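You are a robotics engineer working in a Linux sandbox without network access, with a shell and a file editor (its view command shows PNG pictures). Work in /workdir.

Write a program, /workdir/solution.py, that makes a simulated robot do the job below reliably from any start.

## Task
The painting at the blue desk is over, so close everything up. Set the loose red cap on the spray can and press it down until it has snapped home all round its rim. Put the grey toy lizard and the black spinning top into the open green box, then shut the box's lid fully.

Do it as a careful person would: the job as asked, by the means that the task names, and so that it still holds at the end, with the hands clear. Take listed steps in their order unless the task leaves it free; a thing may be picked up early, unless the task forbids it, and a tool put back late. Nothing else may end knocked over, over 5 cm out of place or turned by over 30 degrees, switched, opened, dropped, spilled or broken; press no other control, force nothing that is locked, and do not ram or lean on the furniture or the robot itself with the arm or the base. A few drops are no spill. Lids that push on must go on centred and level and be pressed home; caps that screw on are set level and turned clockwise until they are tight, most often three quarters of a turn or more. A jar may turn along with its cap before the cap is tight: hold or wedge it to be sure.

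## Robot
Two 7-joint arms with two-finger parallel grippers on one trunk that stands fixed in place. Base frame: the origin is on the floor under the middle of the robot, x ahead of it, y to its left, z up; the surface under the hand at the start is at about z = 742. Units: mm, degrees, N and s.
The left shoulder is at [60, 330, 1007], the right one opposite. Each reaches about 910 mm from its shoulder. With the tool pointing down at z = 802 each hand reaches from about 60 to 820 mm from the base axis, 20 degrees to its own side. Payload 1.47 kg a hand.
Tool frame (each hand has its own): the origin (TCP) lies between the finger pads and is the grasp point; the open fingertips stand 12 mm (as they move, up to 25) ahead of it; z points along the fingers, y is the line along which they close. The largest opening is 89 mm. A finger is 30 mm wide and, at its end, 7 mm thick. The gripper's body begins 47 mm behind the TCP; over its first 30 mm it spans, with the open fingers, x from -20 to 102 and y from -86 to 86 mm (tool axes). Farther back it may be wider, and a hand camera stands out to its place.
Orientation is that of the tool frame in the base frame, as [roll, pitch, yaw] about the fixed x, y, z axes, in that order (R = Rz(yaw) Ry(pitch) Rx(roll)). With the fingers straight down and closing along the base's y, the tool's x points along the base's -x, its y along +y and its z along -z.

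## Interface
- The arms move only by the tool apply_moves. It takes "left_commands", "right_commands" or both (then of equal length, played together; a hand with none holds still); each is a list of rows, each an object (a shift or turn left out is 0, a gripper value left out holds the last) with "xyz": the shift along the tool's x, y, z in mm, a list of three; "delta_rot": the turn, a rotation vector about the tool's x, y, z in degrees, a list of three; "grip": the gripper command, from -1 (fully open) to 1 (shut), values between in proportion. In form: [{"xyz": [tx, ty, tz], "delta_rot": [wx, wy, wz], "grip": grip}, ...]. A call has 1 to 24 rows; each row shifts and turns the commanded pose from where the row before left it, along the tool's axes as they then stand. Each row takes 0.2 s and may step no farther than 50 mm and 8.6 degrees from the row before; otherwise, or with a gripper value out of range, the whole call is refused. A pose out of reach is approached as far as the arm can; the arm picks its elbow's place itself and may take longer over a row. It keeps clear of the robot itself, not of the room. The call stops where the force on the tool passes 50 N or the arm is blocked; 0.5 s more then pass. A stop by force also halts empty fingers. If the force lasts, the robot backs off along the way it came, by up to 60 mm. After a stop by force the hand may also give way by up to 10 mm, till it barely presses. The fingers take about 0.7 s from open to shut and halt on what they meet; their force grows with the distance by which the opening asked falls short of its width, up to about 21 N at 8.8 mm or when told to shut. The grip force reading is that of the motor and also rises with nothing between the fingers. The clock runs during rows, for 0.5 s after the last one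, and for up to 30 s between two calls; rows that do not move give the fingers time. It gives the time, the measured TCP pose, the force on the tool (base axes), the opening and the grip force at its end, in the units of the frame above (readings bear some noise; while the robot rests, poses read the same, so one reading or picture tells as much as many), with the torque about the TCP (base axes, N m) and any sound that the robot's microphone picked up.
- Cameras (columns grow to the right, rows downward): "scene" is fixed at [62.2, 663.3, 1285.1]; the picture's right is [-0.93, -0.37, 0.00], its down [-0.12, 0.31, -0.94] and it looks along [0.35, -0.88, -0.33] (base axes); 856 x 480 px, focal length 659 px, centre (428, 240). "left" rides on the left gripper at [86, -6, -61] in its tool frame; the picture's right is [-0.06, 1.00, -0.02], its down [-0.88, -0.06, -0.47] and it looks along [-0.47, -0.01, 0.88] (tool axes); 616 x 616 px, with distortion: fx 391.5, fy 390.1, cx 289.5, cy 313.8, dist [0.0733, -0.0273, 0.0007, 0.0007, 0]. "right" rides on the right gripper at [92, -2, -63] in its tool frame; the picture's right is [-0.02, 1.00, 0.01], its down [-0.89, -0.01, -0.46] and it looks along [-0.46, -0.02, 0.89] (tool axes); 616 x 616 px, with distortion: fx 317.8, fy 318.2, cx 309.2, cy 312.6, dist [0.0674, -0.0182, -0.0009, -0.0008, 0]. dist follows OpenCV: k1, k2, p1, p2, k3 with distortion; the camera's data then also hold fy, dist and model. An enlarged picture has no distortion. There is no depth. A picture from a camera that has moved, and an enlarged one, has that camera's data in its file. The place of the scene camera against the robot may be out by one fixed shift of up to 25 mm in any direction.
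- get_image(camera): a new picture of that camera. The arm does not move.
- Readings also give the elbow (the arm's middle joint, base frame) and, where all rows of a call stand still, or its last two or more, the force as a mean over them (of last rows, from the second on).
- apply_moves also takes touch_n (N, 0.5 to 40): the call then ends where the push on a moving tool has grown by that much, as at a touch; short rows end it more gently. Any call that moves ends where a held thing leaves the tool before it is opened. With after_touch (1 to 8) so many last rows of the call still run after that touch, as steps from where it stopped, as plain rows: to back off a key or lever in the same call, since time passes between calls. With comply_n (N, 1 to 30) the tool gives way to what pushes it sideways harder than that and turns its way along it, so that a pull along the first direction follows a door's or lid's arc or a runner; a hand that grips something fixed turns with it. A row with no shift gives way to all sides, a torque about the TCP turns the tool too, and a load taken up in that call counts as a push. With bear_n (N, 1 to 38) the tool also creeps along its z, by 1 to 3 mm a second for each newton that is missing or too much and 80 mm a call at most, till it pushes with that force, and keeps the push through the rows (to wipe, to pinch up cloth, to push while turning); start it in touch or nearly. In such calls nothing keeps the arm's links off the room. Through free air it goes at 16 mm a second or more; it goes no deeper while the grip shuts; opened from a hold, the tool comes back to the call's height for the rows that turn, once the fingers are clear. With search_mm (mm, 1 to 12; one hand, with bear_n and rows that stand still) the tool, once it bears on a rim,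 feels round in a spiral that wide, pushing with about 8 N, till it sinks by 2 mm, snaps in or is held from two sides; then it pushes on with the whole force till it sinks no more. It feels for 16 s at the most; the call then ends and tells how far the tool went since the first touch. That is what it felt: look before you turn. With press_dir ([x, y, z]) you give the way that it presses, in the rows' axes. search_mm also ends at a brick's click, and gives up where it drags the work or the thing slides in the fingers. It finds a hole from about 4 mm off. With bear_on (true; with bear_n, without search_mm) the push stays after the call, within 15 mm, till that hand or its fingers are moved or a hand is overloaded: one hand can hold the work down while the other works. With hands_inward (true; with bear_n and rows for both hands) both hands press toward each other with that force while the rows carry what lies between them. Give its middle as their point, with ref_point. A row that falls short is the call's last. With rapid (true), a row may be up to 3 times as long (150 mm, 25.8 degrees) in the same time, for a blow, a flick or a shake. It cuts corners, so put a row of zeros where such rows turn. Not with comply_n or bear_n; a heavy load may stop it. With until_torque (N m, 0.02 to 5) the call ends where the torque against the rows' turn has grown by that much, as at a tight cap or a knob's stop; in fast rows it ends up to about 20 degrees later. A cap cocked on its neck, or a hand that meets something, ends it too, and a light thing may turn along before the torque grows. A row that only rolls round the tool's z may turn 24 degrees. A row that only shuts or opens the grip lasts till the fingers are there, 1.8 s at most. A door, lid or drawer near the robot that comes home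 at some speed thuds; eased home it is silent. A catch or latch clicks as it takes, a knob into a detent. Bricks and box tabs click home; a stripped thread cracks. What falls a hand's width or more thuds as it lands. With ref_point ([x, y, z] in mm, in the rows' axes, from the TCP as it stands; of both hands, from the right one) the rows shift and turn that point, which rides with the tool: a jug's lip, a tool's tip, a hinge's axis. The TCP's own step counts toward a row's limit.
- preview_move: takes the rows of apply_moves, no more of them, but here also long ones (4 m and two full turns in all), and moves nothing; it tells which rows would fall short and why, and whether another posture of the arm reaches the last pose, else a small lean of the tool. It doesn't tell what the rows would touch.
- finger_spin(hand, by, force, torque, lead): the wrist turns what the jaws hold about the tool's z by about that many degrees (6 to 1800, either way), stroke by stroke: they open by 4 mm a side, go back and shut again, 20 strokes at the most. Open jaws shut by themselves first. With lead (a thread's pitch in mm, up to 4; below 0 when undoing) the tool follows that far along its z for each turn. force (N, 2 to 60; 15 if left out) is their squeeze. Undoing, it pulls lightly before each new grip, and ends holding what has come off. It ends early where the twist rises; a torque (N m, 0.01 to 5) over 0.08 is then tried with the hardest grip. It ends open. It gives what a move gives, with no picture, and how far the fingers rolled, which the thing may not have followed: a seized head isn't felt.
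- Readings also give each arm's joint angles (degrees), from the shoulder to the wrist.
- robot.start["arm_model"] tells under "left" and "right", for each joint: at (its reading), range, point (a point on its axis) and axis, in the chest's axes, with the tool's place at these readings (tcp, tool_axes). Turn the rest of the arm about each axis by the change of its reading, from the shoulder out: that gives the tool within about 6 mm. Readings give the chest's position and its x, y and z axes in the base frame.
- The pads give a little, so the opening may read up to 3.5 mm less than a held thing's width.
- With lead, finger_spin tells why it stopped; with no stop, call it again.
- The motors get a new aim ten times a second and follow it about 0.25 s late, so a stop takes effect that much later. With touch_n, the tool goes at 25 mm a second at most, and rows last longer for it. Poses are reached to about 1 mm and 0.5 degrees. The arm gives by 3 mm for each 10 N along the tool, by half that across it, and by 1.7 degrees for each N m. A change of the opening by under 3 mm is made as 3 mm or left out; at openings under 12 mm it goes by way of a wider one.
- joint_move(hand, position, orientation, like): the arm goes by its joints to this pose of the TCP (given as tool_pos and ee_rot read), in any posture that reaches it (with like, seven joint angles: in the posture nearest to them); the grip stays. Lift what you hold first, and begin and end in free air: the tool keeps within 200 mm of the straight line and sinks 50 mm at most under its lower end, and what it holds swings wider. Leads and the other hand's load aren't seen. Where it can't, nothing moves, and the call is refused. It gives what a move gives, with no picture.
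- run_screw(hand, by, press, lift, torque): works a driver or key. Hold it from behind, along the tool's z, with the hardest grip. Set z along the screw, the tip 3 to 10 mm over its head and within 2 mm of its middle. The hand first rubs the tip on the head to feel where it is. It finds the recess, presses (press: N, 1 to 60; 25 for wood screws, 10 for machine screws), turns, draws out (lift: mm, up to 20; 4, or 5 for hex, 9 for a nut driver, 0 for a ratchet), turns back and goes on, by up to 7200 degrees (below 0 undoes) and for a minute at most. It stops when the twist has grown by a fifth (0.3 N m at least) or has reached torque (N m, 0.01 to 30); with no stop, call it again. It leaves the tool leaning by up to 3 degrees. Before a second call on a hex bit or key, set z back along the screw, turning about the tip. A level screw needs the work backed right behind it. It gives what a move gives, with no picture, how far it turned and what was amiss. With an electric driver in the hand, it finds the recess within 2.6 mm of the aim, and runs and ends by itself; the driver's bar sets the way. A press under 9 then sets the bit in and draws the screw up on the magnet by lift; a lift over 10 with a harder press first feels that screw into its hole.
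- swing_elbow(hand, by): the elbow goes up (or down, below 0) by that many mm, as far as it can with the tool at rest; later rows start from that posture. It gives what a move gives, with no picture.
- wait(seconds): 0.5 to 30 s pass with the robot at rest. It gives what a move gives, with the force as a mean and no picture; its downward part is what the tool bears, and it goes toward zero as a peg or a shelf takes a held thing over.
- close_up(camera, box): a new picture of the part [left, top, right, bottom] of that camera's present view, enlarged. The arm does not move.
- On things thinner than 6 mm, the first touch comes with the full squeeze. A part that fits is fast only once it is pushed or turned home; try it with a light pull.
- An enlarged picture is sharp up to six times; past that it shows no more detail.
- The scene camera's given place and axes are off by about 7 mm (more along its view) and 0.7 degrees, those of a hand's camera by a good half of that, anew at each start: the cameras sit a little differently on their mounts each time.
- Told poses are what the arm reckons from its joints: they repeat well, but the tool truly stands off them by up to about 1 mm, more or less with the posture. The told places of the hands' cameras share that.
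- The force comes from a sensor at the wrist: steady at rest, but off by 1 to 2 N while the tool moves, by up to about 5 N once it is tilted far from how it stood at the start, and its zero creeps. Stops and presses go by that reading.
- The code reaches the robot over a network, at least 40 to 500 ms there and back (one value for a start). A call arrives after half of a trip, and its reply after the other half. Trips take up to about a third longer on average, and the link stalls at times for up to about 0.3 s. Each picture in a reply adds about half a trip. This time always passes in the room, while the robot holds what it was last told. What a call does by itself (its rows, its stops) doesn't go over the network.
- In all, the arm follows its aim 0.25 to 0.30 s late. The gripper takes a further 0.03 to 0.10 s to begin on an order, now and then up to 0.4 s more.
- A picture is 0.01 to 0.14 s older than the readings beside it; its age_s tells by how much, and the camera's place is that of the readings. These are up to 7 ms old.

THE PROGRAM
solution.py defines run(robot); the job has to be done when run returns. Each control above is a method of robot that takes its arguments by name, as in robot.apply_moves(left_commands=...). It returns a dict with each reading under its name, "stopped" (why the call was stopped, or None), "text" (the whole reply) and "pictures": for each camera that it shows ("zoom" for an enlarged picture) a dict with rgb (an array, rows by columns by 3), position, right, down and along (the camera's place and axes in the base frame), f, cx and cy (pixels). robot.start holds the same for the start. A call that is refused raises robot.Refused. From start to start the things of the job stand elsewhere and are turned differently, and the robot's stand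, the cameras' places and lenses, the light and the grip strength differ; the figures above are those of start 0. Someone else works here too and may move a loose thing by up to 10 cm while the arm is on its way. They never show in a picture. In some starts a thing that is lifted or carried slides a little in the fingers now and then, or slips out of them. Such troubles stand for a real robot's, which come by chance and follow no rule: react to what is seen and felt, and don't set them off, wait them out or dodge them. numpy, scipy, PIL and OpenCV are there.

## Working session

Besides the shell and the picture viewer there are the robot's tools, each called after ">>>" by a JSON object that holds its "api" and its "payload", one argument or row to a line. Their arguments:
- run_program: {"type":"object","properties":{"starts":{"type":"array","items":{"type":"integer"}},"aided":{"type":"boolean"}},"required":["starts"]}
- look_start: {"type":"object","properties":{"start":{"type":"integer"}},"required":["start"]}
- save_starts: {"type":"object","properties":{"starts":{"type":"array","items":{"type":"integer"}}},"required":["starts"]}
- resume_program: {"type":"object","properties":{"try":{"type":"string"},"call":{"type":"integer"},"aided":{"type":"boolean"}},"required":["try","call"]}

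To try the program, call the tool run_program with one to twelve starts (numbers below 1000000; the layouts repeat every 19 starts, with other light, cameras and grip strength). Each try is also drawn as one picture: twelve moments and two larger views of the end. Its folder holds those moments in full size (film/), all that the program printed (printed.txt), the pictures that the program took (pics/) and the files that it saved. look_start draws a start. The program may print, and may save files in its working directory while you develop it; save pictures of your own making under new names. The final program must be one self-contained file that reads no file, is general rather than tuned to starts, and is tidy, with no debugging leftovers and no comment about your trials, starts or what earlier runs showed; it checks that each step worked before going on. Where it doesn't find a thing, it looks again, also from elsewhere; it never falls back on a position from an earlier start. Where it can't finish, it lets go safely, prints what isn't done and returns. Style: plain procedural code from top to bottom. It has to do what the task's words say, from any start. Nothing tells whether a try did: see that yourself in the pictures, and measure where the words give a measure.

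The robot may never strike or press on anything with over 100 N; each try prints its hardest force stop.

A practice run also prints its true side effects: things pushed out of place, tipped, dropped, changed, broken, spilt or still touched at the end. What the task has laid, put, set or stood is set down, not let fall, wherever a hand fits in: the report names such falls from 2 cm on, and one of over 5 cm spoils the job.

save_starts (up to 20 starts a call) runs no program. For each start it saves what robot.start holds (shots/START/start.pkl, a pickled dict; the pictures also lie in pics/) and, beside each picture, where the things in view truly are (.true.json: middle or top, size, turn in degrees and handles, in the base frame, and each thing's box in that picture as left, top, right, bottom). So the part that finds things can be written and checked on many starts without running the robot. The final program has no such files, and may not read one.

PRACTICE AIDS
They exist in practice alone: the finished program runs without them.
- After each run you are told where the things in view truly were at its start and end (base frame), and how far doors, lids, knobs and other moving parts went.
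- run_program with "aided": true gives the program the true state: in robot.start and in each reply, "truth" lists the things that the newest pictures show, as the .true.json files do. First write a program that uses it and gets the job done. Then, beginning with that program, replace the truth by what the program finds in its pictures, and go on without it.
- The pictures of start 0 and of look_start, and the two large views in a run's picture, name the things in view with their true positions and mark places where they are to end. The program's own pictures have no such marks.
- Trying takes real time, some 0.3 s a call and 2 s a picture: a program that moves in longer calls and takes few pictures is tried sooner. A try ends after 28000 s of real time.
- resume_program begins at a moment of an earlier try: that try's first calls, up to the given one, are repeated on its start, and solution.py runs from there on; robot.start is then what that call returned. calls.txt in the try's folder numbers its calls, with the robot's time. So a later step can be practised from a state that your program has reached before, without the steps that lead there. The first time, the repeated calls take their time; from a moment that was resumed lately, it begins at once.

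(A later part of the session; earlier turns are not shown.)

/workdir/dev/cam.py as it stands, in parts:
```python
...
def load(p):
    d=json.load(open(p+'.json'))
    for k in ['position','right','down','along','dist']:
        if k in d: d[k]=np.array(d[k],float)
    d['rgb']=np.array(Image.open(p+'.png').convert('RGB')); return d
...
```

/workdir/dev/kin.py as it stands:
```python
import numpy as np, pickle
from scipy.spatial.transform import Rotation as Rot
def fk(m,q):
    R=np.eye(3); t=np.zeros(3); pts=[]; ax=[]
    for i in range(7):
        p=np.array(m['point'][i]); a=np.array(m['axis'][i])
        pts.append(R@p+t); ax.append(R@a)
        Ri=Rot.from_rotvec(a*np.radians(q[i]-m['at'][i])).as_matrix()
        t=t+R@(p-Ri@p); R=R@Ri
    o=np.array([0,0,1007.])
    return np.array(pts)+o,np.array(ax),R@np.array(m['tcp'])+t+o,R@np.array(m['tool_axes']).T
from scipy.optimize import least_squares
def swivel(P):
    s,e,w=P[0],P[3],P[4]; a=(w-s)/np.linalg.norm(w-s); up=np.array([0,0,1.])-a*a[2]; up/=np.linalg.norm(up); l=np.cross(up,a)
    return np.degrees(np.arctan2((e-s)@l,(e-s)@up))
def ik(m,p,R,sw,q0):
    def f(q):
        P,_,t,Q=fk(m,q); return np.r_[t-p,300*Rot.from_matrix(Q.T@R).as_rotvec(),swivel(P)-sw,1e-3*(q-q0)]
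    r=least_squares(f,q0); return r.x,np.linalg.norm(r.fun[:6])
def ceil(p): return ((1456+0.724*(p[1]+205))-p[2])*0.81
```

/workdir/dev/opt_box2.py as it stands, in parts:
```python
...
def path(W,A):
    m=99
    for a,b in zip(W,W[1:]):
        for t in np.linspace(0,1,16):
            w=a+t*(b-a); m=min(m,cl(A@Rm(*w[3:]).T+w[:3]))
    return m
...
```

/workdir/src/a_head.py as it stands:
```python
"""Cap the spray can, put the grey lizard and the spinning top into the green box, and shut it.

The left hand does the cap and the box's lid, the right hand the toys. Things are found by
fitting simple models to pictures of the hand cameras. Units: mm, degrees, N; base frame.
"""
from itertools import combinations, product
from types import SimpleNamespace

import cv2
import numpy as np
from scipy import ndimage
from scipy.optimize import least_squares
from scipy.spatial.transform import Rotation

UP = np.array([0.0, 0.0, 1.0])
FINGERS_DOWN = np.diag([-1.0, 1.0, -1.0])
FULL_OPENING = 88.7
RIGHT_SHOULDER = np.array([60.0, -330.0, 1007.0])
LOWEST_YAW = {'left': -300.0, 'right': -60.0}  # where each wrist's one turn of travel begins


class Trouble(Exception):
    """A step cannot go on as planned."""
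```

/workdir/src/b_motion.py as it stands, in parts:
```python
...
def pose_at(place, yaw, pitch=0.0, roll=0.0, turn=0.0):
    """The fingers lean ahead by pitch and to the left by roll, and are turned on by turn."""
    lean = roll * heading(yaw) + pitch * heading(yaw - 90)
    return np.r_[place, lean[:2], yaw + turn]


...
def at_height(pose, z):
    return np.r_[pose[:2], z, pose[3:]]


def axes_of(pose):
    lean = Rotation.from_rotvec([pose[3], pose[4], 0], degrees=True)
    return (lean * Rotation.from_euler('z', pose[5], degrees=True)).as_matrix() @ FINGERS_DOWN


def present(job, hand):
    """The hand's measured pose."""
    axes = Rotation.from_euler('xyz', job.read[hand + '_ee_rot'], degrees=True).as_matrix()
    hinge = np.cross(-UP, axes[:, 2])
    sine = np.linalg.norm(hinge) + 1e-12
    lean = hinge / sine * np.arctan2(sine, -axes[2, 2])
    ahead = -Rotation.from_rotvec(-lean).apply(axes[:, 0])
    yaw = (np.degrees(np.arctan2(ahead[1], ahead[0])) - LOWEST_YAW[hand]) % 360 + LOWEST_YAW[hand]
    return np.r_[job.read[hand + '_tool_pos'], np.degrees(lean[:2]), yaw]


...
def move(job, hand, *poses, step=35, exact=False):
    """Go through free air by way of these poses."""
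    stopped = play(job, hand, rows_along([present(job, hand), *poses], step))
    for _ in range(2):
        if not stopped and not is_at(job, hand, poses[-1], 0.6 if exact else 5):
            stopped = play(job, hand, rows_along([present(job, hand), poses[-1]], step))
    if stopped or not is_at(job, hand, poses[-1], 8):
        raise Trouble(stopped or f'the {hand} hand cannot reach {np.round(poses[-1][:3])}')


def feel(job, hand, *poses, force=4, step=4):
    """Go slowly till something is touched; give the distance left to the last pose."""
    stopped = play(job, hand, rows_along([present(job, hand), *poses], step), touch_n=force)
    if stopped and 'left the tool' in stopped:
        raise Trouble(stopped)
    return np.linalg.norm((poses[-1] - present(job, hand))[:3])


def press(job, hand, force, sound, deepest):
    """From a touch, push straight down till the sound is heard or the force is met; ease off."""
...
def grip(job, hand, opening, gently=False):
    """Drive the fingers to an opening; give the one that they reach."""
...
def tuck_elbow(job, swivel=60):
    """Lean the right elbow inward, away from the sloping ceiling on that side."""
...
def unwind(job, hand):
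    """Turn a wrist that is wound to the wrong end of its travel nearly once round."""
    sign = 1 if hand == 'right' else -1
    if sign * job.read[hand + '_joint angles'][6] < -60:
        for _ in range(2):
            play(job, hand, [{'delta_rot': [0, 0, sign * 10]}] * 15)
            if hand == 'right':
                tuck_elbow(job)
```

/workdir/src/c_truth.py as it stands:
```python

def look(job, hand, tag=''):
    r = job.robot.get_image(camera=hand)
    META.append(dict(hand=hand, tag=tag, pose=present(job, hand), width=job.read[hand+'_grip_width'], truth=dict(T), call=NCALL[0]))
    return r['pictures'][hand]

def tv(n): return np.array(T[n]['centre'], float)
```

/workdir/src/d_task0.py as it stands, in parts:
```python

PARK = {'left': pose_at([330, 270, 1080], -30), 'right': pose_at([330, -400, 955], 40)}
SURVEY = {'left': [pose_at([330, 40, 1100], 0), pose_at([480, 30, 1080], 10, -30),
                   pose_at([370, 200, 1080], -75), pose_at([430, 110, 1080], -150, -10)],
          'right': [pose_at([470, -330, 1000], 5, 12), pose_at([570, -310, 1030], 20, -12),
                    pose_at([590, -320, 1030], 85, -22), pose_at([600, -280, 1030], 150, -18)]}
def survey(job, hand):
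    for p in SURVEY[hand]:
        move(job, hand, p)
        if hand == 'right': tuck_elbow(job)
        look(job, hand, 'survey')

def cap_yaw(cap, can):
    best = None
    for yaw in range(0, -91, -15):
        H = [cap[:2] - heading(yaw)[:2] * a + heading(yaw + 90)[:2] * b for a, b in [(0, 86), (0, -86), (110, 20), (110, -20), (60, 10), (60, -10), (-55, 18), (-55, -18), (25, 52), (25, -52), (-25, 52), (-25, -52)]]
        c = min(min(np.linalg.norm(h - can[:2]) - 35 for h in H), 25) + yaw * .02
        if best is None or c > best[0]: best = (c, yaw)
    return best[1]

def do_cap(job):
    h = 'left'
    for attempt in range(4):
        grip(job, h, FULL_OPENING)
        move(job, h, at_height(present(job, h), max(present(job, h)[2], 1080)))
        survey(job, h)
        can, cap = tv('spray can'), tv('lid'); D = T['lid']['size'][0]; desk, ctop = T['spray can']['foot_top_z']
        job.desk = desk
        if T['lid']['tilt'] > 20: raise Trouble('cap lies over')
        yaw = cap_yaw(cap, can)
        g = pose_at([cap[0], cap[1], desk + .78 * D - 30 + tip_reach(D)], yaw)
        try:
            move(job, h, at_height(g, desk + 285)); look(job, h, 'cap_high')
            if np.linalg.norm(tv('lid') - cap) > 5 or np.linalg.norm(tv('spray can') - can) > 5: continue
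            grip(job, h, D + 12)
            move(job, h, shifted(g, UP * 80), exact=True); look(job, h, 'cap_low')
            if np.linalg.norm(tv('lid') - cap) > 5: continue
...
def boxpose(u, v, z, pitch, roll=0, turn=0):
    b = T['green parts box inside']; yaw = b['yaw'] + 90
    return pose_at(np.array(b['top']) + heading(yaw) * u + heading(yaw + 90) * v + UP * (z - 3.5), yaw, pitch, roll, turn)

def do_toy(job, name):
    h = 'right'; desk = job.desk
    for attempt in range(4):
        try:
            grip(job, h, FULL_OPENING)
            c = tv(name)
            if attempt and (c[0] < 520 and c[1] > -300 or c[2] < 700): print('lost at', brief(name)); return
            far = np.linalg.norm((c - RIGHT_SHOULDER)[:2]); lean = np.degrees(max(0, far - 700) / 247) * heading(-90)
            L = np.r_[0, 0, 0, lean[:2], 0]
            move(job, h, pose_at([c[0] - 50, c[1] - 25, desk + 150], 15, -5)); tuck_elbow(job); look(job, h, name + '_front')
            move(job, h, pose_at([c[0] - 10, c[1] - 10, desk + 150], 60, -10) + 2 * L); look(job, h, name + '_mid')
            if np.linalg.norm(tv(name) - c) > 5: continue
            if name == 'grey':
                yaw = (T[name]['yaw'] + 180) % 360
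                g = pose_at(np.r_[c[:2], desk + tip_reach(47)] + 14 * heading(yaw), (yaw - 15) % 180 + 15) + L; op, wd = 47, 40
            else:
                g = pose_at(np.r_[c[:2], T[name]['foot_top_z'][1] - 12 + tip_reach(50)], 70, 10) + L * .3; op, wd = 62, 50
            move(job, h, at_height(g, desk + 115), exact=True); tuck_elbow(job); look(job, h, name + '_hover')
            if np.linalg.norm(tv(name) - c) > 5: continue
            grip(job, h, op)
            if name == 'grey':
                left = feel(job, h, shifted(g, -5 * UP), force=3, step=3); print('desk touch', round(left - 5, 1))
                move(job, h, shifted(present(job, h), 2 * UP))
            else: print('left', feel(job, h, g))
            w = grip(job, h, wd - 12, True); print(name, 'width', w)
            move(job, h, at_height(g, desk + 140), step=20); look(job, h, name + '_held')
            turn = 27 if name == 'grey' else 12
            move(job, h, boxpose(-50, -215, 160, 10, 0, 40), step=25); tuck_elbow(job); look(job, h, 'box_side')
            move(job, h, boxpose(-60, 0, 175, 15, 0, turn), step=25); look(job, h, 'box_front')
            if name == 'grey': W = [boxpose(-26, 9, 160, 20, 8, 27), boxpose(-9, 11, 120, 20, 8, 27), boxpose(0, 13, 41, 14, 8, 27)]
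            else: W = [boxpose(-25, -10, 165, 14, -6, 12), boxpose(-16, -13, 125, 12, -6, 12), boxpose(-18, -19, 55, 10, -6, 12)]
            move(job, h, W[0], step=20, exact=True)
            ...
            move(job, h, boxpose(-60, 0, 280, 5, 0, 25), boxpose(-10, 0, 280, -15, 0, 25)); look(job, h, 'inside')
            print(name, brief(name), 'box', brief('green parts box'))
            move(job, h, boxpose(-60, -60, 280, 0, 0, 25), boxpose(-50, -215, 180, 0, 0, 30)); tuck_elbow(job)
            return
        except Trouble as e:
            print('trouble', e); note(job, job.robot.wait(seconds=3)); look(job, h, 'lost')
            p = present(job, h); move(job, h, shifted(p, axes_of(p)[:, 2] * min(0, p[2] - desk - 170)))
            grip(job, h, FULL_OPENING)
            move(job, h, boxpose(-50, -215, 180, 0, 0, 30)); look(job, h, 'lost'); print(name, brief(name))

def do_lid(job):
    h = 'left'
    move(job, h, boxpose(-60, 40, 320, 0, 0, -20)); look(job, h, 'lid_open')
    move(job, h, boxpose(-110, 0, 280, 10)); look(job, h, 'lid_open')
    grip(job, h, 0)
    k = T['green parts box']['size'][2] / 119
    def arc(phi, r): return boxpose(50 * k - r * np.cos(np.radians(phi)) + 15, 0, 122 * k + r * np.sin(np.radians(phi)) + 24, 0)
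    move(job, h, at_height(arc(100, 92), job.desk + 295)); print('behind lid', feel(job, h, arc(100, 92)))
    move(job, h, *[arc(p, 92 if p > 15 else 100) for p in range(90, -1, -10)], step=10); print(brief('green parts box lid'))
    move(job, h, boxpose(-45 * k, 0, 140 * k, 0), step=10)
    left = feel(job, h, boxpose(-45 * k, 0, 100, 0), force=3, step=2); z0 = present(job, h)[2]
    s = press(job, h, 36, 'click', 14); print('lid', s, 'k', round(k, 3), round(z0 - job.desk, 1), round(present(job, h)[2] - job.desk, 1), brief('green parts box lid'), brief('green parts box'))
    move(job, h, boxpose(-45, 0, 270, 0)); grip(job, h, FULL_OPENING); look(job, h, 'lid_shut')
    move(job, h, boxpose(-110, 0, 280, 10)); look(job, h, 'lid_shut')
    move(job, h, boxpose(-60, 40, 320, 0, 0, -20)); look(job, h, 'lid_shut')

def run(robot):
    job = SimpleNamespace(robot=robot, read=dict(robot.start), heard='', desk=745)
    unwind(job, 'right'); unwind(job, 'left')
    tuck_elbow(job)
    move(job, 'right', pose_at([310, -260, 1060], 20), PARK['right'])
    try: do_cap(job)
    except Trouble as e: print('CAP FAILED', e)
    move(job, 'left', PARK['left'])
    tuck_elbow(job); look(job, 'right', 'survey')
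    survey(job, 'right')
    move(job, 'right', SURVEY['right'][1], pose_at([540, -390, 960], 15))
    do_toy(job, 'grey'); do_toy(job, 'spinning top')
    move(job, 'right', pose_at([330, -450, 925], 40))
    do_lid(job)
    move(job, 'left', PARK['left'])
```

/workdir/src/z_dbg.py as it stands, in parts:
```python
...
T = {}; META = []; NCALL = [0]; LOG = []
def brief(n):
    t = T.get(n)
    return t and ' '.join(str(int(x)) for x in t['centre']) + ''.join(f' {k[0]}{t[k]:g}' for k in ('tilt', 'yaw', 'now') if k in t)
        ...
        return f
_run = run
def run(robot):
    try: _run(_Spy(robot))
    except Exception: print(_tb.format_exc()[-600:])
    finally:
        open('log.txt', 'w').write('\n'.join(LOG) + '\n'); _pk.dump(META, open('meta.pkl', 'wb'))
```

View /workdir/runs/013_start0/film.png

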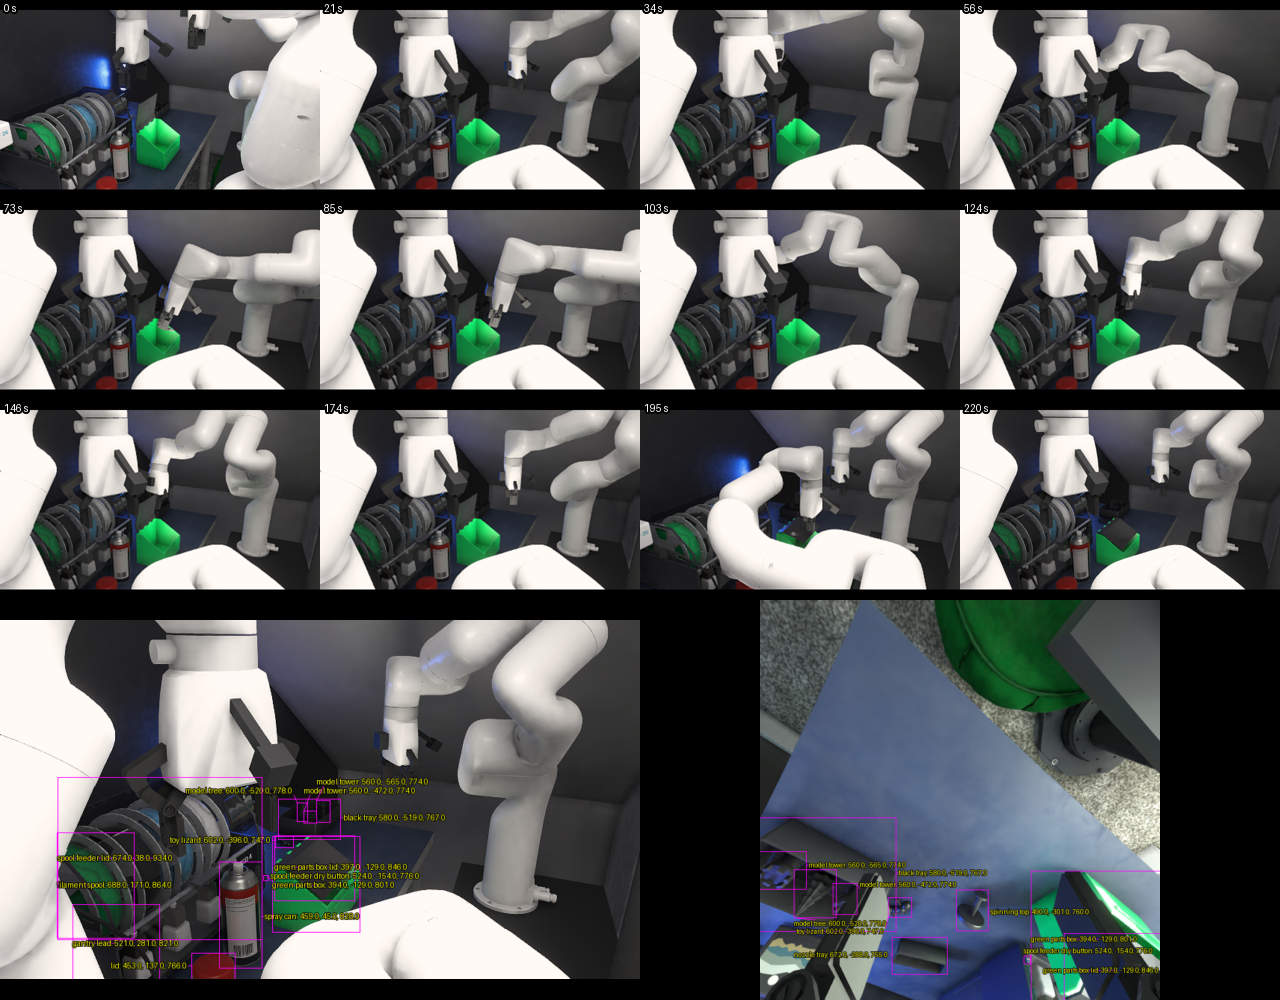

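```bash
cd /workdir && sed -n 36,62p runs/013_start0/log.txt | cut -c1-200 | grep -v get_image; cat > dev/simarm.py <<'E'
import sys; sys.path.insert(0,'/workdir/dev')
exec(open('/workdir/src/a_head.py').read()+open('/workdir/src/b_motion.py').read())
from kin import fk,swivel
import pickle
np.set_printoptions(precision=0,suppress=True,linewidth=200)
def sim(m,q,a,b,n=30):
    q=q.copy()
    for p in np.linspace(a,b,n):
      for _ in range(2):
        P,ax,tc,Q=fk(m,q); J=np.r_[np.cross(ax,tc-P).T,ax.T]
        q+=np.degrees(np.linalg.pinv(J)@np.r_[p[:3]-tc,Rotation.from_matrix(axes_of(p)@Q.T).as_rotvec()])
    return q
if __name__=='__main__':
  for s in (0,3,4):
    d=pickle.load(open(f'/workdir/shots/{s}/start.pkl','rb')); m=d['arm_model']['left']; q=np.array(d['left_joint angles'])
    a=pose_at(d['left_tool_pos'],0)
    for b in [pose_at([330,60,1100],0),pose_at([480,60,1080],10,-25),pose_at([400,20,1080],80,-8),pose_at([430,90,1080],160,-10),pose_at([345,201,1030],0),pose_at([345,201,790],0),pose_at([345,201,1030],0),pose_at([300,220,1000],0),pose_at([330,300,1080],30)]:
        q=sim(m,q,a,b); a=b; P=fk(m,q)[0]; print(b,q,P[3],round(swivel(P)))
    print()
E
python3 dev/simarm.py
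```

```text
36 apply_moves right t49.3 [671.6, -407.3, 859.6] [-179.8, 0.1, -72.0] w88.7 F[0.0, -0.1, 0.0] q[-144, -55, 114, 84, 51, 73, 37] e[292, -220, 1156]  
38 apply_moves right t50.9 [671.4, -407.7, 859.5] [-179.9, 0.0, -72.0] w47.6 F[-0.1, -0.3, -0.2] q[-144, -55, 114, 84, 51, 73, 37] e[293, -220, 1157]  
39 apply_moves right t56.4 [671.7, -407.5, 790.1] [-179.9, 0.1, -72.0] w47.6 F[-0.2, -0.3, 0.2] q[-145, -60, 118, 86, 56, 67, 35] e[306, -214, 1129]  
40 apply_moves right t58.9 [671.9, -407.7, 764.7] [-179.9, 0.0, -72.1] w47.9 F[-0.1, -0.8, 0.5] q[-146, -61, 121, 86, 56, 64, 35] e[311, -217, 1120]  
41 apply_moves right t59.8 [672.1, -407.4, 766.2] [-179.9, 0.0, -72.0] w47.6 F[0.2, 0.0, 0.0] q[-146, -61, 121, 86, 56, 64, 35] e[310, -217, 1122]  
42 apply_moves right t61.7 [672.2, -407.4, 766.9] [-179.8, 0.0, -72.0] w40.1 F[0.1, -0.1, -0.1] q[-146, -61, 121, 86, 56, 64, 35] e[310, -217, 1122]   | grey: 677 -421 747 t0 y-72
43 apply_moves right t63.6 [671.0, -407.1, 883.9] [-179.9, 0.1, -72.0] w40.1 F[0.1, -0.2, -0.1] q[-143, -53, 113, 82, 49, 76, 38] e[289, -222, 1165]   | grey: 676 -421 864 t0 y-72
45 apply_moves right t67.3 [333.8, -341.8, 903.0] [-173.6, 7.6, -142.7] w40.1 F[0.5, 0.2, -0.2] q[-60, -73, 52, 162, 56, 77, 95] e[-39, -73, 1120]   | grey: 326 -351 880 t13 y-142
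47 apply_moves right t70.5 [334.7, -125.2, 915.6] [-172.8, 13.1, -154.7] w40.1 F[0.3, -0.2, 0.2] q[-32, -76, 64, 151, 62, 75, 148] e[-149, -138, 1096]   | grey: 327 -132 892 t18 y-154
49 apply_moves right t71.8 [369.8, -119.7, 901.8] [-178.1, 21.8, -156.1] w40.1 F[-0.1, 0.2, -0.1] q[-35, -74, 68, 154, 76, 66, 142] e[-138, -128, 1102]   | grey: 365 -122 877 t25 y-156
50 apply_moves right t72.7 [369.5, -118.4, 902.1] [-178.1, 21.3, -155.6] w40.1 F[0.0, 0.1, 0.0] q[-35, -74, 68, 153, 75, 66, 141] e[-136, -128, 1104]   | grey: 364 -121 877 t25 y-155
51 apply_moves right t73.6 [369.5, -118.5, 902.0] [-178.1, 21.3, -155.6] w40.1 F[-0.1, 0.0, 0.4] q[-35, -74, 68, 153, 75, 66, 141] e[-136, -128, 1104]   | grey: 364 -121 877 t25 y-156
52 apply_moves right t79.1 [392.2, -116.8, 809.0] [-179.3, 18.4, -155.9] w40.1 F[0.3, 0.0, 0.0] q[-47, -69, 88, 151, 91, 59, 134] e[-88, -93, 1109]   | grey: 386 -120 784 t22 y-156
53 apply_moves right t81.3 [395.0, -116.1, 786.4] [179.5, 16.6, -155.9] w40.1 F[-0.1, -0.1, 0.4] q[-51, -69, 92, 149, 94, 60, 131] e[-71, -83, 1108] stopped in row 7 (right hand): the force  | grey: 3
54 apply_moves right t82.6 [395.0, -116.1, 786.5] [179.5, 16.6, -155.9] w47.3 F[-0.1, -0.2, 0.4] q[-51, -69, 92, 149, 94, 60, 131] e[-71, -83, 1108]   | grey: 386 -119 751 t0 y-156
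55 apply_moves right t85.3 [335.2, -125.9, 917.1] [-172.9, 13.4, -155.1] w47.3 F[0.2, 0.3, 0.0] q[-32, -77, 64, 151, 62, 75, 148] e[-150, -138, 1094]  
56 apply_moves right t86.6 [335.4, -126.0, 916.7] [-172.9, 13.3, -155.1] w88.7 F[0.3, 0.2, 0.2] q[-33, -76, 64, 151, 62, 75, 148] e[-148, -138, 1095]  
57 apply_moves right t88.5 [385.1, -127.8, 1021.3] [173.2, -13.8, -157.3] w88.7 F[0.0, -0.4, -0.1] q[-65, -42, 69, 111, 38, 102, 153] e[29, -144, 1236]  
59 apply_moves right t91.3 [333.8, -341.4, 922.1] [-179.9, -0.1, -153.1] w88.7 F[0.4, -0.1, 0.1] q[-53, -53, 44, 154, 36, 72, 118] e[-38, -137, 1211]  
60 swing_elbow right t92.5 [333.9, -341.2, 922.0] [-179.7, -0.1, -153.2] w88.7 F[0.1, -0.1, -0.2] q[-68, -67, 53, 153, 48, 84, 106] e[1, -72, 1146]  
61 apply_moves right t93.4 [333.9, -341.2, 922.2] [-179.8, -0.1, -153.2] w88.7 F[-0.1, -0.3, 0.1] q[-68, -67, 53, 153, 48, 84, 106] e[2, -74, 1147]  
62 apply_moves right t96.7 [617.2, -283.4, 896.6] [-179.8, -4.9, -164.7] w88.7 F[0.2, -0.2, -0.1] q[-120, -59, 97, 91, 56, 86, 136] e[235, -136, 1149]  
[ 330.   60. 1100.    0.    0.    0.] [  43.  -18.    2.  114.    0.   85. -135.] [  28.  358. 1302.] -1
[ 480.   60. 1080.   -4.   25.   10.] [  31.   24.   -9.   67.   18.  111. -144.] [ 206.  251. 1254.] -4
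[ 400.   20. 1080.   -8.    1.   80.] [ 46.  -7.  -6. 107.   6.  76. -62.] [  75.  323. 1304.] 1
[ 430.   90. 1080.   -3.   -9.  160.] [ 36. -15.  -1. 117.  -3.  69.  15.] [  39.  347. 1303.] 1
[ 345.  201. 1030.    0.    0.    0.] [  60.  -38.  -27.  136.  -17.   79. -139.] [  10.  466. 1267.] 25
[345. 201. 790.   0.   0.   0.] [  65.  -11.  -44.  160.  -16.   29. -144.] [  85.  363. 1302.] 8
[ 345.  201. 1030.    0.    0.    0.] [  61.  -38.  -28.  136.  -17.   79. -138.] [  11.  467. 1267.] 25
[ 300.  220. 1000.    0.    0.    0.] [  58.  -48.  -24.  147.  -18.   79. -136.] [ -22.  500. 1237.] 29
[ 330.  300. 1080.    0.    0.   30.] [  46.  -46.  -25.  132.  -18.   92. -122.] [ -49.  475. 1243.] 35

[ 330.   60. 1100.    0.    0.    0.] [  40.  -18.    4.  114.    1.   85. -136.] [  24.  354. 1302.] -2
[ 480.   60. 1080.   -4.   25.   10.] [  29.   24.   -5.   67.   17.  110. -144.] [ 208.  254. 1254.] -3
[ 400.   20. 1080.   -8.    1.   80.] [ 42.  -7.  -3. 107.   7.  76. -62.] [  74.  321. 1304.] 0
[ 430.   90. 1080.   -3.   -9.  160.] [ 32. -15.   2. 117.  -2.  69.  14.] [  37.  343. 1303.] -1
[ 345.  201. 1030.    0.    0.    0.] [  57.  -37.  -25.  136.  -15.   79. -141.] [   3.  457. 1270.] 22
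[345. 201. 790.   0.   0.   0.] [  61.  -10.  -39.  160.  -14.   28. -146.] [  83.  358. 1302.] 7
[ 345.  201. 1030.    0.    0.    0.] [  57.  -37.  -25.  136.  -15.   79. -140.] [   4.  458. 1270.] 22
[ 300.  220. 1000.    0.    0.    0.] [  54.  -47.  -22.  147.  -16.   79. -138.] [ -31.  490. 1241.] 26
[ 330.  300. 1080.    0.    0.   30.] [  43.  -45.  -23.  132.  -16.   91. -124.] [ -54.  464. 1247.] 31

[ 330.   60. 1100.    0.    0.    0.] [  13.  -21.   25.  114.    9.   85. -143.] [  -3.  322. 1298.] -13
[ 480.   60. 1080.   -4.   25.   10.] [  10.   25.   21.   67.    8.  109. -137.] [ 221.  281. 1253.] 10
[ 400.   20. 1080.   -8.    1.   80.] [ 16.  -8.  22. 107.  10.  76. -65.] [  64.  309. 1304.] -4
[ 430.   90. 1080.   -3.   -9.  160.] [  5. -17.  25. 117.   6.  69.   8.] [  17.  311. 1301.] -10
[ 345.  201. 1030.    0.    0.    0.] [  32.  -33.   -6.  136.   -3.   77. -152.] [ -35.  397. 1281.] 5
[345. 201. 790.   0.   0.   0.] [  33.   -8.   -9.  161.   -3.   28. -154.] [  72.  332. 1304.] 1
[ 345.  201. 1030.    0.    0.    0.] [  32.  -33.   -6.  136.   -4.   77. -152.] [ -35.  397. 1281.] 5
[ 300.  220. 1000.    0.    0.    0.] [  32.  -44.   -6.  148.   -4.   76. -151.] [ -77.  421. 1255.] 6
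[ 330.  300. 1080.    0.    0.   30.] [  20.  -41.   -9.  133.   -6.   88. -137.] [ -82.  390. 1262.] 11
```

```bash
cd /workdir/src && python3 - <<'E'
import re
s=open('a_head.py').read()
s=s.replace("LOWEST_YAW = {'left': -300.0, 'right': -60.0}  # where each wrist's one turn of travel begins","LOWEST_YAW = -60.0  # where a wrist's one turn of travel begins")
s=s.replace("The left hand does the cap and the box's lid, the right hand the toys.","The left hand does the cap, the right hand the toys and the box's lid.")
open('a_head.py','w').write(s)
s=open('b_motion.py').read()
s=s.replace("LOWEST_YAW[hand]","LOWEST_YAW").replace("[0, 0, sign * 10]","[0, 0, 10]").replace("0.6 if exact else 5","0.8 if exact else 5")
open('b_motion.py','w').write(s)
s=open('d_task0.py').read()
s=s.replace("pose_at([330, 270, 1080], -30)","pose_at([330, 300, 1080], 30)")
s=s.replace("""[pose_at([330, 40, 1100], 0), pose_at([480, 30, 1080], 10, -30),
                   pose_at([370, 200, 1080], -75), pose_at([430, 110, 1080], -150, -10)]""","""[pose_at([330, 60, 1100], 0), pose_at([470, 150, 1080], -5, -25),
                   pose_at([400, 20, 1080], 80, -8), pose_at([430, 90, 1080], 160, -10)]""")
s=s.replace("range(0, -91, -15)","range(0, 121, 15)").replace("+ yaw * .02","- yaw * .02")
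s=s.replace("if T['lid']['tilt'] > 20: raise Trouble('cap lies over')","if T['lid']['tilt'] > 20 or abs(T['lid']['foot_top_z'][0] - desk) > 5: raise Trouble('cap lies over ' + brief('lid'))")
s=s.replace("if attempt and (c[0] < 520 and c[1] > -300 or c[2] < 700): print('lost at', brief(name)); return","if attempt and (np.linalg.norm((c - tv('green parts box'))[:2]) < 175 or c[2] < 700): print('lost at', brief(name)); return")
s=s.replace("            if name == 'grey':\n                yaw =","            if name != 'grey' and T[name]['tilt'] > 20: move(job, h, boxpose(-50, -215, 180, 0, 0, 30)); return\n            if name == 'grey':\n                yaw =")
s=s.replace("look(job, h, 'lost'); print(name, brief(name))","look(job, h, 'lost'); print(name, brief(name)); survey(job, h); move(job, h, SURVEY[h][1], pose_at([500, -400, 960], 15))")
a=s.index("def do_lid"); b=s.index("def run")
s=s[:a]+'''def do_lid(job):
    h = 'right'
    move(job, h, boxpose(-50, -215, 180, 0, 0, 40)); look(job, h, 'lid_open')
    move(job, h, boxpose(-70, -30, 280, 0, 0, 25)); look(job, h, 'lid_open')
    grip(job, h, 0)
    k = T['green parts box']['size'][2] / 119
    def arc(phi, r): return boxpose(50 * k - r * np.cos(np.radians(phi)) + 17, 0, 122 * k + r * np.sin(np.radians(phi)) + 24, 0, 0, 25)
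    move(job, h, at_height(arc(100, 92), job.desk + 290)); print('behind lid', round(feel(job, h, arc(100, 92)), 1))
    move(job, h, *[arc(p, 92 if p > 15 else 100) for p in range(90, -1, -10)], step=10)
    move(job, h, boxpose(-40 * k, 0, 140 * k, 0, 0, 25), step=10)
    left = feel(job, h, boxpose(-40 * k, 0, 100, 0, 0, 25), force=3, step=2); z0 = present(job, h)[2]
    s = press(job, h, 36, 'click', 14); print('lid', s, 'k', round(k, 3), round(z0 - job.desk, 1), round(present(job, h)[2] - job.desk, 1), brief('green parts box lid'), brief('green parts box'))
    move(job, h, boxpose(-45, 0, 200, 0, 0, 25), boxpose(-10, 0, 280, -15, 0, 25)); grip(job, h, FULL_OPENING); look(job, h, 'lid_shut')
    move(job, h, boxpose(-70, -30, 280, 0, 0, 25)); look(job, h, 'lid_shut')
    move(job, h, boxpose(-50, -215, 180, 0, 0, 40)); look(job, h, 'lid_shut')

def run(robot):
    job = SimpleNamespace(robot=robot, read=dict(robot.start), heard='', desk=745)
    unwind(job, 'right'); unwind(job, 'left')
    tuck_elbow(job, 50)
    move(job, 'right', pose_at([310, -260, 1060], 20), PARK['right']); tuck_elbow(job, 45)
    try: do_cap(job)
    except Trouble as e: print('CAP FAILED', e)
    move(job, 'left', at_height(present(job, 'left'), 1080), PARK['left'])
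    tuck_elbow(job); look(job, 'right', 'survey')
    survey(job, 'right')
    move(job, 'right', SURVEY['right'][1], pose_at([540, -390, 960], 15))
    do_toy(job, 'grey'); do_toy(job, 'spinning top')
    do_lid(job)
'''
s=s.replace("print('left', feel(job, h, g))","print('left', round(feel(job, h, g), 1))")
open('d_task0.py','w').write(s)
s=open('z_dbg.py').read()
s=s.replace("_run = run\n","_run = run\n_print = print\nOUT = []\ndef print(*a):\n    OUT.append(' '.join(str(x) for x in a)); LOG.append('## ' + OUT[-1])\n")
s=s.replace("open('log.txt', 'w')","open('out.txt', 'w').write('\\n'.join(OUT) + '\\n'); open('log.txt', 'w')")
open('z_dbg.py','w').write(s)
E
cat a_head.py b_motion.py c_truth.py d_task0.py z_dbg.py > ../solution.py
```

```text
(no output)
```

>>> {"api": "run_program", "payload": {
  "starts": [2,3,14,16],
  "aided": true
}}

```text
start 2: the program ran to its end; ended at 408 s after 232 calls; force stops 0; side effects: spinner is still touched; spinner was dropped, not set down; spinning top was let fall 13 cm into its place; picture: runs/014_start2/film.png
truly, at the start (base frame, mm): spray can middle [298.0, 222.0, 839.0], turned 134.0 degrees; toy lizard middle [653.0, -417.0, 757.0], turned -87.0 degrees; green parts box inside top [369.0, -122.0, 755.0], turned -98.0 degrees; spinning top middle [654.0, -272.0, 778.0], turned -153.0 degrees; green parts box lid middle [419.0, -129.0, 923.0], turned to 112.0 degrees (shut 0.0, open 112.0); spool feeder lid middle [642.0, 39.0, 944.0], turned to -0.0 degrees (shut 0.0, open 72.0); filament spool middle [649.0, -92.0, 874.0], turned -2.0 degrees; spool feeder dry button middle [492.0, -153.0, 786.0], slid to -0.0 (shut 0.0, open 3.0); lid middle [375.0, 170.0, 777.0], turned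 -59.0 degrees; green parts box middle [367.0, -122.0, 810.0], turned -98.0 degrees; gantry lead middle [481.0, 287.0, 832.0]; filament spool middle [654.0, 84.0, 874.0], turned -2.0 degrees; filament spool middle [652.0, -4.0, 874.0], turned -2.0 degrees; filament spool middle [657.0, 172.0, 874.0], turned 177.0 degrees; nozzle tray middle [649.0, -303.0, 765.0], turned -101.0 degrees; toy lizard middle [570.0, -396.0, 757.0], turned -32.0 degrees
truly, at the end (base frame, mm): spray can middle [297.0, 222.0, 839.0], turned 135.0 degrees; green parts box inside top [370.0, -122.0, 755.0], turned -98.0 degrees; green parts box lid middle [370.0, -122.0, 854.0], turned to -0.0 degrees (shut 0.0, open 112.0); lid middle [297.0, 222.0, 921.0], turned -56.0 degrees; green parts box middle [367.0, -122.0, 810.0], turned -98.0 degrees; gantry lead middle [481.0, 287.0, 832.0]; open printer preheat button middle [359.0, 311.0, 777.0], slid to -0.0 (shut 0.0, open 3.0); spool feeder dry button middle [492.0, -153.0, 786.0], slid to -0.0 (shut 0.0, open 3.0); open printer stop button middle [360.0, 339.0, 777.0], slid to -0.0 (shut 0.0, open 3.0); model tower middle [535.0, -468.0, 784.0], turned -110.0 degrees; toy lizard middle [570.0, -396.0, 757.0], turned -32.0 degrees; open printer power switch middle [363.0, 467.0, 788.0], turned to 50.0 degrees (shut 0.0, open 50.0); open printer gantry middle [597.0, 518.0, 1000.0], slid to -0.0 (shut -112.0, open 100.0); black tray middle [538.0, -519.0, 777.0], turned -110.0 degrees; filament tube middle [586.0, 533.0, 1177.0]; model tree middle [557.0, -526.0, 788.0], turned -70.0 degrees
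truly, parts that move: green parts box lid turns from 0 (shut) to 112 (open) degrees: 112 at the start, -0 to 112 on the way, -0 at the end; spool feeder lid turns from 0 (shut) to 72 (open) degrees: -0 at the start, -0 to -0 on the way, -0 at the end; spool feeder dry button slides from 0 (shut) to 3 (open) mm: -0 at the start, -0 to -0 on the way, -0 at the end; open printer preheat button slides from 0 (shut) to 3 (open) mm: -0 at the start, -0 to -0 on the way, -0 at the end; open printer stop button slides from 0 (shut) to 3 (open) mm: -0 at the start, -0 to -0 on the way, -0 at the end; open printer start button slides from 0 (shut) to 3 (open) mm: -0 at the start, -0 to -0 on the way, -0 at the end; open printer next file button slides from 0 (shut) to 3 (open) mm: -0 at the start, -0 to -0 on the way, -0 at the end; open printer power switch turns from 0 (shut) to 50 (open) degrees: 50 at the start, 50 to 50 on the way, 50 at the end

start 3: the program ran to its end; ended at 242 s after 163 calls; force stops 0; side effects: critter on the floor; picture: runs/014_start3/film.png
truly, at the start (base frame, mm): spray can middle [386.0, 51.0, 828.0], turned -16.0 degrees; toy lizard middle [690.0, -372.0, 746.0], turned -81.0 degrees; green parts box inside top [383.0, -106.0, 744.0], turned -94.0 degrees; spinning top middle [653.0, -213.0, 767.0], turned 104.0 degrees; green parts box lid middle [436.0, -110.0, 922.0], turned to 112.0 degrees (shut 0.0, open 112.0); spool feeder lid middle [643.0, 87.0, 933.0], turned to -0.0 degrees (shut 0.0, open 72.0); green parts box middle [380.0, -105.0, 802.0], turned -94.0 degrees; filament spool middle [652.0, 133.0, 863.0], turned 3.0 degrees; lid middle [416.0, 156.0, 766.0], turned -49.0 degrees; filament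 spool middle [657.0, 45.0, 863.0], turned 3.0 degrees; filament spool middle [647.0, 220.0, 863.0], turned -178.0 degrees
truly, at the end (base frame, mm): spray can middle [387.0, 51.0, 828.0], turned -16.0 degrees; green parts box inside top [383.0, -105.0, 744.0], turned -94.0 degrees; spinning top middle [364.0, -132.0, 767.0], turned 37.0 degrees; green parts box lid middle [383.0, -105.0, 849.0], turned to -0.0 degrees (shut 0.0, open 112.0); green parts box middle [381.0, -105.0, 802.0], turned -94.0 degrees; model tower middle [523.0, -432.0, 773.0], turned -80.0 degrees; gantry lead middle [462.0, 321.0, 820.0]; lid middle [387.0, 51.0, 911.0], turned -48.0 degrees; spool feeder dry button middle [511.0, -117.0, 775.0], slid to -0.0 (shut 0.0, open 3.0); open printer preheat button middle [338.0, 334.0, 766.0], slid to -0.0 (shut 0.0, open 3.0); open printer stop button middle [337.0, 362.0, 766.0], slid to -0.0 (shut 0.0, open 3.0); black tray middle [553.0, -477.0, 766.0], turned -80.0 degrees; model tree middle [575.0, -473.0, 777.0], turned -40.0 degrees; toy lizard middle [609.0, -352.0, 746.0], turned -27.0 degrees; model tower middle [542.0, -529.0, 773.0], turned 0.0 degrees; open printer power switch middle [329.0, 490.0, 777.0], turned to 50.0 degrees (shut 0.0, open 50.0)
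truly, parts that move: green parts box lid turns from 0 (shut) to 112 (open) degrees: 112 at the start, -0 to 112 on the way, -0 at the end; spool feeder lid turns from 0 (shut) to 72 (open) degrees: -0 at the start, -0 to -0 on the way, -0 at the end; spool feeder dry button slides from 0 (shut) to 3 (open) mm: -0 at the start, -0 to -0 on the way, -0 at the end; open printer preheat button slides from 0 (shut) to 3 (open) mm: -0 at the start, -0 to -0 on the way, -0 at the end; open printer stop button slides from 0 (shut) to 3 (open) mm: -0 at the start, -0 to -0 on the way, -0 at the end; open printer start button slides from 0 (shut) to 3 (open) mm: -0 at the start, -0 to -0 on the way, -0 at the end; open printer power switch turns from 0 (shut) to 50 (open) degrees: 50 at the start, 50 to 50 on the way, 50 at the end; light bar button slides from 0 (shut) to 3 (open) mm: -0 at the start, -0 to -0 on the way, -0 at the end

start 14: the program ran to its end; ended at 273 s after 170 calls; force stops 0; side effects: none; picture: runs/014_start14/film.png
truly, at the start (base frame, mm): spray can middle [374.0, 219.0, 830.0], turned -70.0 degrees; toy lizard middle [790.0, -313.0, 752.0], turned -64.0 degrees; green parts box inside top [469.0, -55.0, 751.0], turned -78.0 degrees; spinning top middle [759.0, -176.0, 773.0], turned -49.0 degrees; green parts box lid middle [515.0, -45.0, 921.0], turned to 108.4 degrees (shut 0.0, open 112.0); lid middle [517.0, 198.0, 771.0], turned -56.0 degrees; green parts box middle [467.0, -55.0, 806.0], turned -78.0 degrees; spool feeder lid middle [725.0, 131.0, 939.0], turned to -0.0 degrees (shut 0.0, open 72.0); gantry lead middle [534.0, 356.0, 827.0]; open printer preheat button middle [409.0, 363.0, 773.0],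 slid to -0.0 (shut 0.0, open 3.0); open printer stop button middle [406.0, 391.0, 773.0], slid to -0.0 (shut 0.0, open 3.0); filament spool middle [732.0, 177.0, 870.0], turned 6.0 degrees
truly, at the end (base frame, mm): spray can middle [374.0, 219.0, 830.0], turned -70.0 degrees; toy lizard middle [793.0, -377.0, 752.0], turned -67.0 degrees; spinning top middle [456.0, -80.0, 773.0], turned -94.0 degrees; green parts box lid middle [470.0, -55.0, 850.0], turned to -0.0 degrees (shut 0.0, open 112.0); green parts box middle [468.0, -55.0, 806.0], turned -78.0 degrees; model tower middle [662.0, -376.0, 780.0], turned -109.0 degrees; spool feeder dry button middle [602.0, -79.0, 782.0], slid to -0.0 (shut 0.0, open 3.0); model tower middle [633.0, -466.0, 780.0], turned -29.0 degrees; black tray middle [667.0, -428.0, 773.0], turned -109.0 degrees; toy lizard middle [711.0, -309.0, 752.0], turned -24.0 degrees; model tree middle [688.0, -435.0, 784.0], turned -69.0 degrees; open printer preheat button middle [409.0, 363.0, 773.0], slid to -0.0 (shut 0.0, open 3.0); open printer stop button middle [406.0, 391.0, 773.0], slid to -0.0 (shut 0.0, open 3.0); gantry lead middle [534.0, 356.0, 827.0]; nozzle tray middle [754.0, -199.0, 761.0], turned -102.0 degrees; lid middle [517.0, 198.0, 771.0], turned -56.0 degrees
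truly, parts that move: green parts box lid turns from 0 (shut) to 112 (open) degrees: 108.4 at the start, -0 to 108.4 on the way, -0 at the end; spool feeder lid turns from 0 (shut) to 72 (open) degrees: -0 at the start, -0 to 0.1 on the way, -0 at the end; open printer preheat button slides from 0 (shut) to 3 (open) mm: -0 at the start, -0 to -0 on the way, -0 at the end; open printer stop button slides from 0 (shut) to 3 (open) mm: -0 at the start, -0 to -0 on the way, -0 at the end; spool feeder dry button slides from 0 (shut) to 3 (open) mm: -0 at the start, -0 to -0 on the way, -0 at the end; open printer start button slides from 0 (shut) to 3 (open) mm: -0 at the start, -0 to -0 on the way, -0 at the end; open printer gantry slides from -112 (shut) to 100 (open) mm: -0 at the start, -0 to -0 on the way, -0 at the end; light bar button slides from 0 (shut) to 3 (open) mm: -0 at the start, -0 to -0 on the way, -0 at the end

start 16: the program ran to its end; ended at 314 s after 169 calls; force stops 0; side effects: none; picture: runs/014_start16/film.png
truly, at the start (base frame, mm): spray can middle [310.0, 155.0, 845.0], turned -83.0 degrees; toy lizard middle [730.0, -378.0, 758.0], turned -83.0 degrees; green parts box inside top [427.0, -107.0, 756.0], turned -87.0 degrees; spinning top middle [738.0, -240.0, 779.0], turned 23.0 degrees; green parts box lid middle [477.0, -105.0, 925.0], turned to 112.0 degrees (shut 0.0, open 112.0); lid middle [424.0, 156.0, 779.0], turned -121.0 degrees; spool feeder lid middle [688.0, 74.0, 945.0], turned to -0.0 degrees (shut 0.0, open 72.0); green parts box middle [425.0, -107.0, 811.0], turned -87.0 degrees; gantry lead middle [514.0, 302.0, 832.0]; open printer preheat button middle [383.0, 321.0, 778.0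], slid to -0.0 (shut 0.0, open 3.0); filament spool middle [696.0, 120.0, 875.0], turned 3.0 degrees; filament spool middle [691.0, 207.0, 875.0], turned -178.0 degrees; open printer stop button middle [381.0, 349.0, 778.0], slid to -0.0 (shut 0.0, open 3.0); filament spool middle [701.0, 32.0, 875.0], turned 3.0 degrees; open printer start button middle [379.0, 377.0, 778.0], slid to -0.0 (shut 0.0, open 3.0)
truly, at the end (base frame, mm): spray can middle [311.0, 155.0, 845.0], turned -84.0 degrees; toy lizard middle [726.0, -407.0, 758.0], turned -90.0 degrees; green parts box inside top [429.0, -107.0, 756.0], turned -87.0 degrees; spinning top middle [414.0, -130.0, 779.0], turned -33.0 degrees; green parts box lid middle [429.0, -107.0, 855.0], turned to -0.0 degrees (shut 0.0, open 112.0); lid middle [311.0, 155.0, 932.0], turned -122.0 degrees; green parts box middle [427.0, -107.0, 811.0], turned -87.0 degrees; spool feeder dry button middle [555.0, -130.0, 787.0], slid to -0.0 (shut 0.0, open 3.0); model tower middle [618.0, -445.0, 785.0], turned -87.0 degrees; open printer preheat button middle [383.0, 321.0, 778.0], slid to -0.0 (shut 0.0, open 3.0); gantry lead middle [514.0, 302.0, 832.0]; open printer stop button middle [381.0, 349.0, 778.0], slid to -0.0 (shut 0.0, open 3.0); open printer start button middle [379.0, 377.0, 778.0], slid to -0.0 (shut 0.0, open 3.0); toy lizard middle [653.0, -365.0, 758.0], turned -27.0 degrees; open printer next file button middle [378.0, 405.0, 778.0], slid to -0.0 (shut 0.0, open 3.0); black tray middle [641.0, -490.0, 778.0], turned -87.0 degrees
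truly, parts that move: green parts box lid turns from 0 (shut) to 112 (open) degrees: 112 at the start, -0 to 112 on the way, -0 at the end; spool feeder lid turns from 0 (shut) to 72 (open) degrees: -0 at the start, -0 to -0 on the way, -0 at the end; open printer preheat button slides from 0 (shut) to 3 (open) mm: -0 at the start, -0 to -0 on the way, -0 at the end; open printer stop button slides from 0 (shut) to 3 (open) mm: -0 at the start, -0 to -0 on the way, -0 at the end; open printer start button slides from 0 (shut) to 3 (open) mm: -0 at the start, -0 to -0 on the way, -0 at the end; spool feeder dry button slides from 0 (shut) to 3 (open) mm: -0 at the start, -0 to -0 on the way, -0 at the end; open printer next file button slides from 0 (shut) to 3 (open) mm: -0 at the start, -0 to -0 on the way, -0 at the end; open printer power switch turns from 0 (shut) to 50 (open) degrees: 50 at the start, 50 to 50 on the way, 50 at the end
```

```bash
cd /workdir && tail -n 40 runs/014_*/out.txt | cut -c1-150
```

```text
==> runs/014_start14/out.txt <==
cap blocked
cap blocked
cap blocked
cap blocked
desk touch 4.1
grey width 28.4
in box, left 1.1 793 -377 752 t0 y-67 [-0.5, 1.0, 0.4]
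grey 793 -377 752 t0 y-67 box 467 -55 806 t0 y-78
left 0.9
spinning top width 49.5
in box, left 4.4 457 -82 775 t7 y-96 [0.0, 0.5, 0.6]
spinning top 455 -81 773 t0 y-94 box 467 -55 806 t0 y-78
behind lid 0.8
lid True k 0.992 119.6 114.9 470 -55 850 n-0 468 -55 806 t0 y-78

==> runs/014_start16/out.txt <==
cap width 67.6
touch over seat 2.1 311 155 933 t0 y-121
snap True -1.5 310 155 932 t0 y-122 311 155 845 t0 y-84
again -0.7 False -1.0 311 155 932 t0 y-122 311 155 845 t0 y-84
desk touch -0.4
grey width 27.9
in box, left 1.2 726 -407 758 t0 y-90 [-0.2, 0.1, 0.0]
grey 726 -407 758 t0 y-90 box 425 -107 811 t0 y-87
left 0.9
spinning top width 49.7
in box, left 7.3 414 -131 780 t8 y-33 [-0.7, -1.2, 0.6]
spinning top 412 -130 779 t0 y-33 box 425 -107 811 t0 y-87
behind lid 1.7
lid True k 0.983 119.5 113.6 429 -107 855 n-0 427 -107 811 t0 y-87

==> runs/014_start2/out.txt <==
cap width 64.0
touch over seat -3.5 298 222 922 t0 y-57
snap True -8.3 299 222 921 t0 y-56 298 222 839 t0 y135
again -0.5 False -0.5 297 222 921 t0 y-56 297 222 839 t0 y135
desk touch 0.7
grey width 40.1
in box, left 0.2 364 -112 770 t16 y-161 [-0.4, 0.0, 0.9]
grey 362 -112 761 t0 y-161 box 367 -122 810 t0 y-98
left 1.2
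spinning top width 49.6
trouble the right hand cannot reach [ 343. -128.  916.]
spinning top 110 -160 758 t71 y114
trouble the right hand cannot reach [  60. -185.  901.]
spinning top 110 -160 758 t71 y114
trouble the right hand cannot reach [  60. -185.  901.]
spinning top 110 -160 758 t71 y114
trouble the right hand cannot reach [  60. -185.  901.]
spinning top 110 -160 758 t71 y114
behind lid 1.3
lid True k 0.975 118.8 114.2 370 -122 854 n-0 367 -122 810 t0 y-98

==> runs/014_start3/out.txt <==
cap width 63.5
touch over seat -2.9 386 51 912 t0 y-48
snap True -4.3 387 51 911 t0 y-48 387 51 828 t0 y-16
again 0.1 False -0.2 387 51 911 t0 y-48 387 51 828 t0 y-16
desk touch 0.9
grey width 39.9
trouble stopped in row 15 (right hand): the held thing left the tool; the commanded pose is now the measured one
grey 429 -313 1 t0 y-32
lost at 429 -313 1 t0 y-32
left 1.1
spinning top width 49.8
in box, left 13.8 364 -129 768 t8 y34 [-0.1, -0.1, 0.5]
spinning top 364 -132 767 t0 y37 box 380 -105 802 t0 y-94
behind lid 0.6
lid True k 1.034 123.9 118.9 383 -105 849 n-0 381 -105 802 t0 y-94
```

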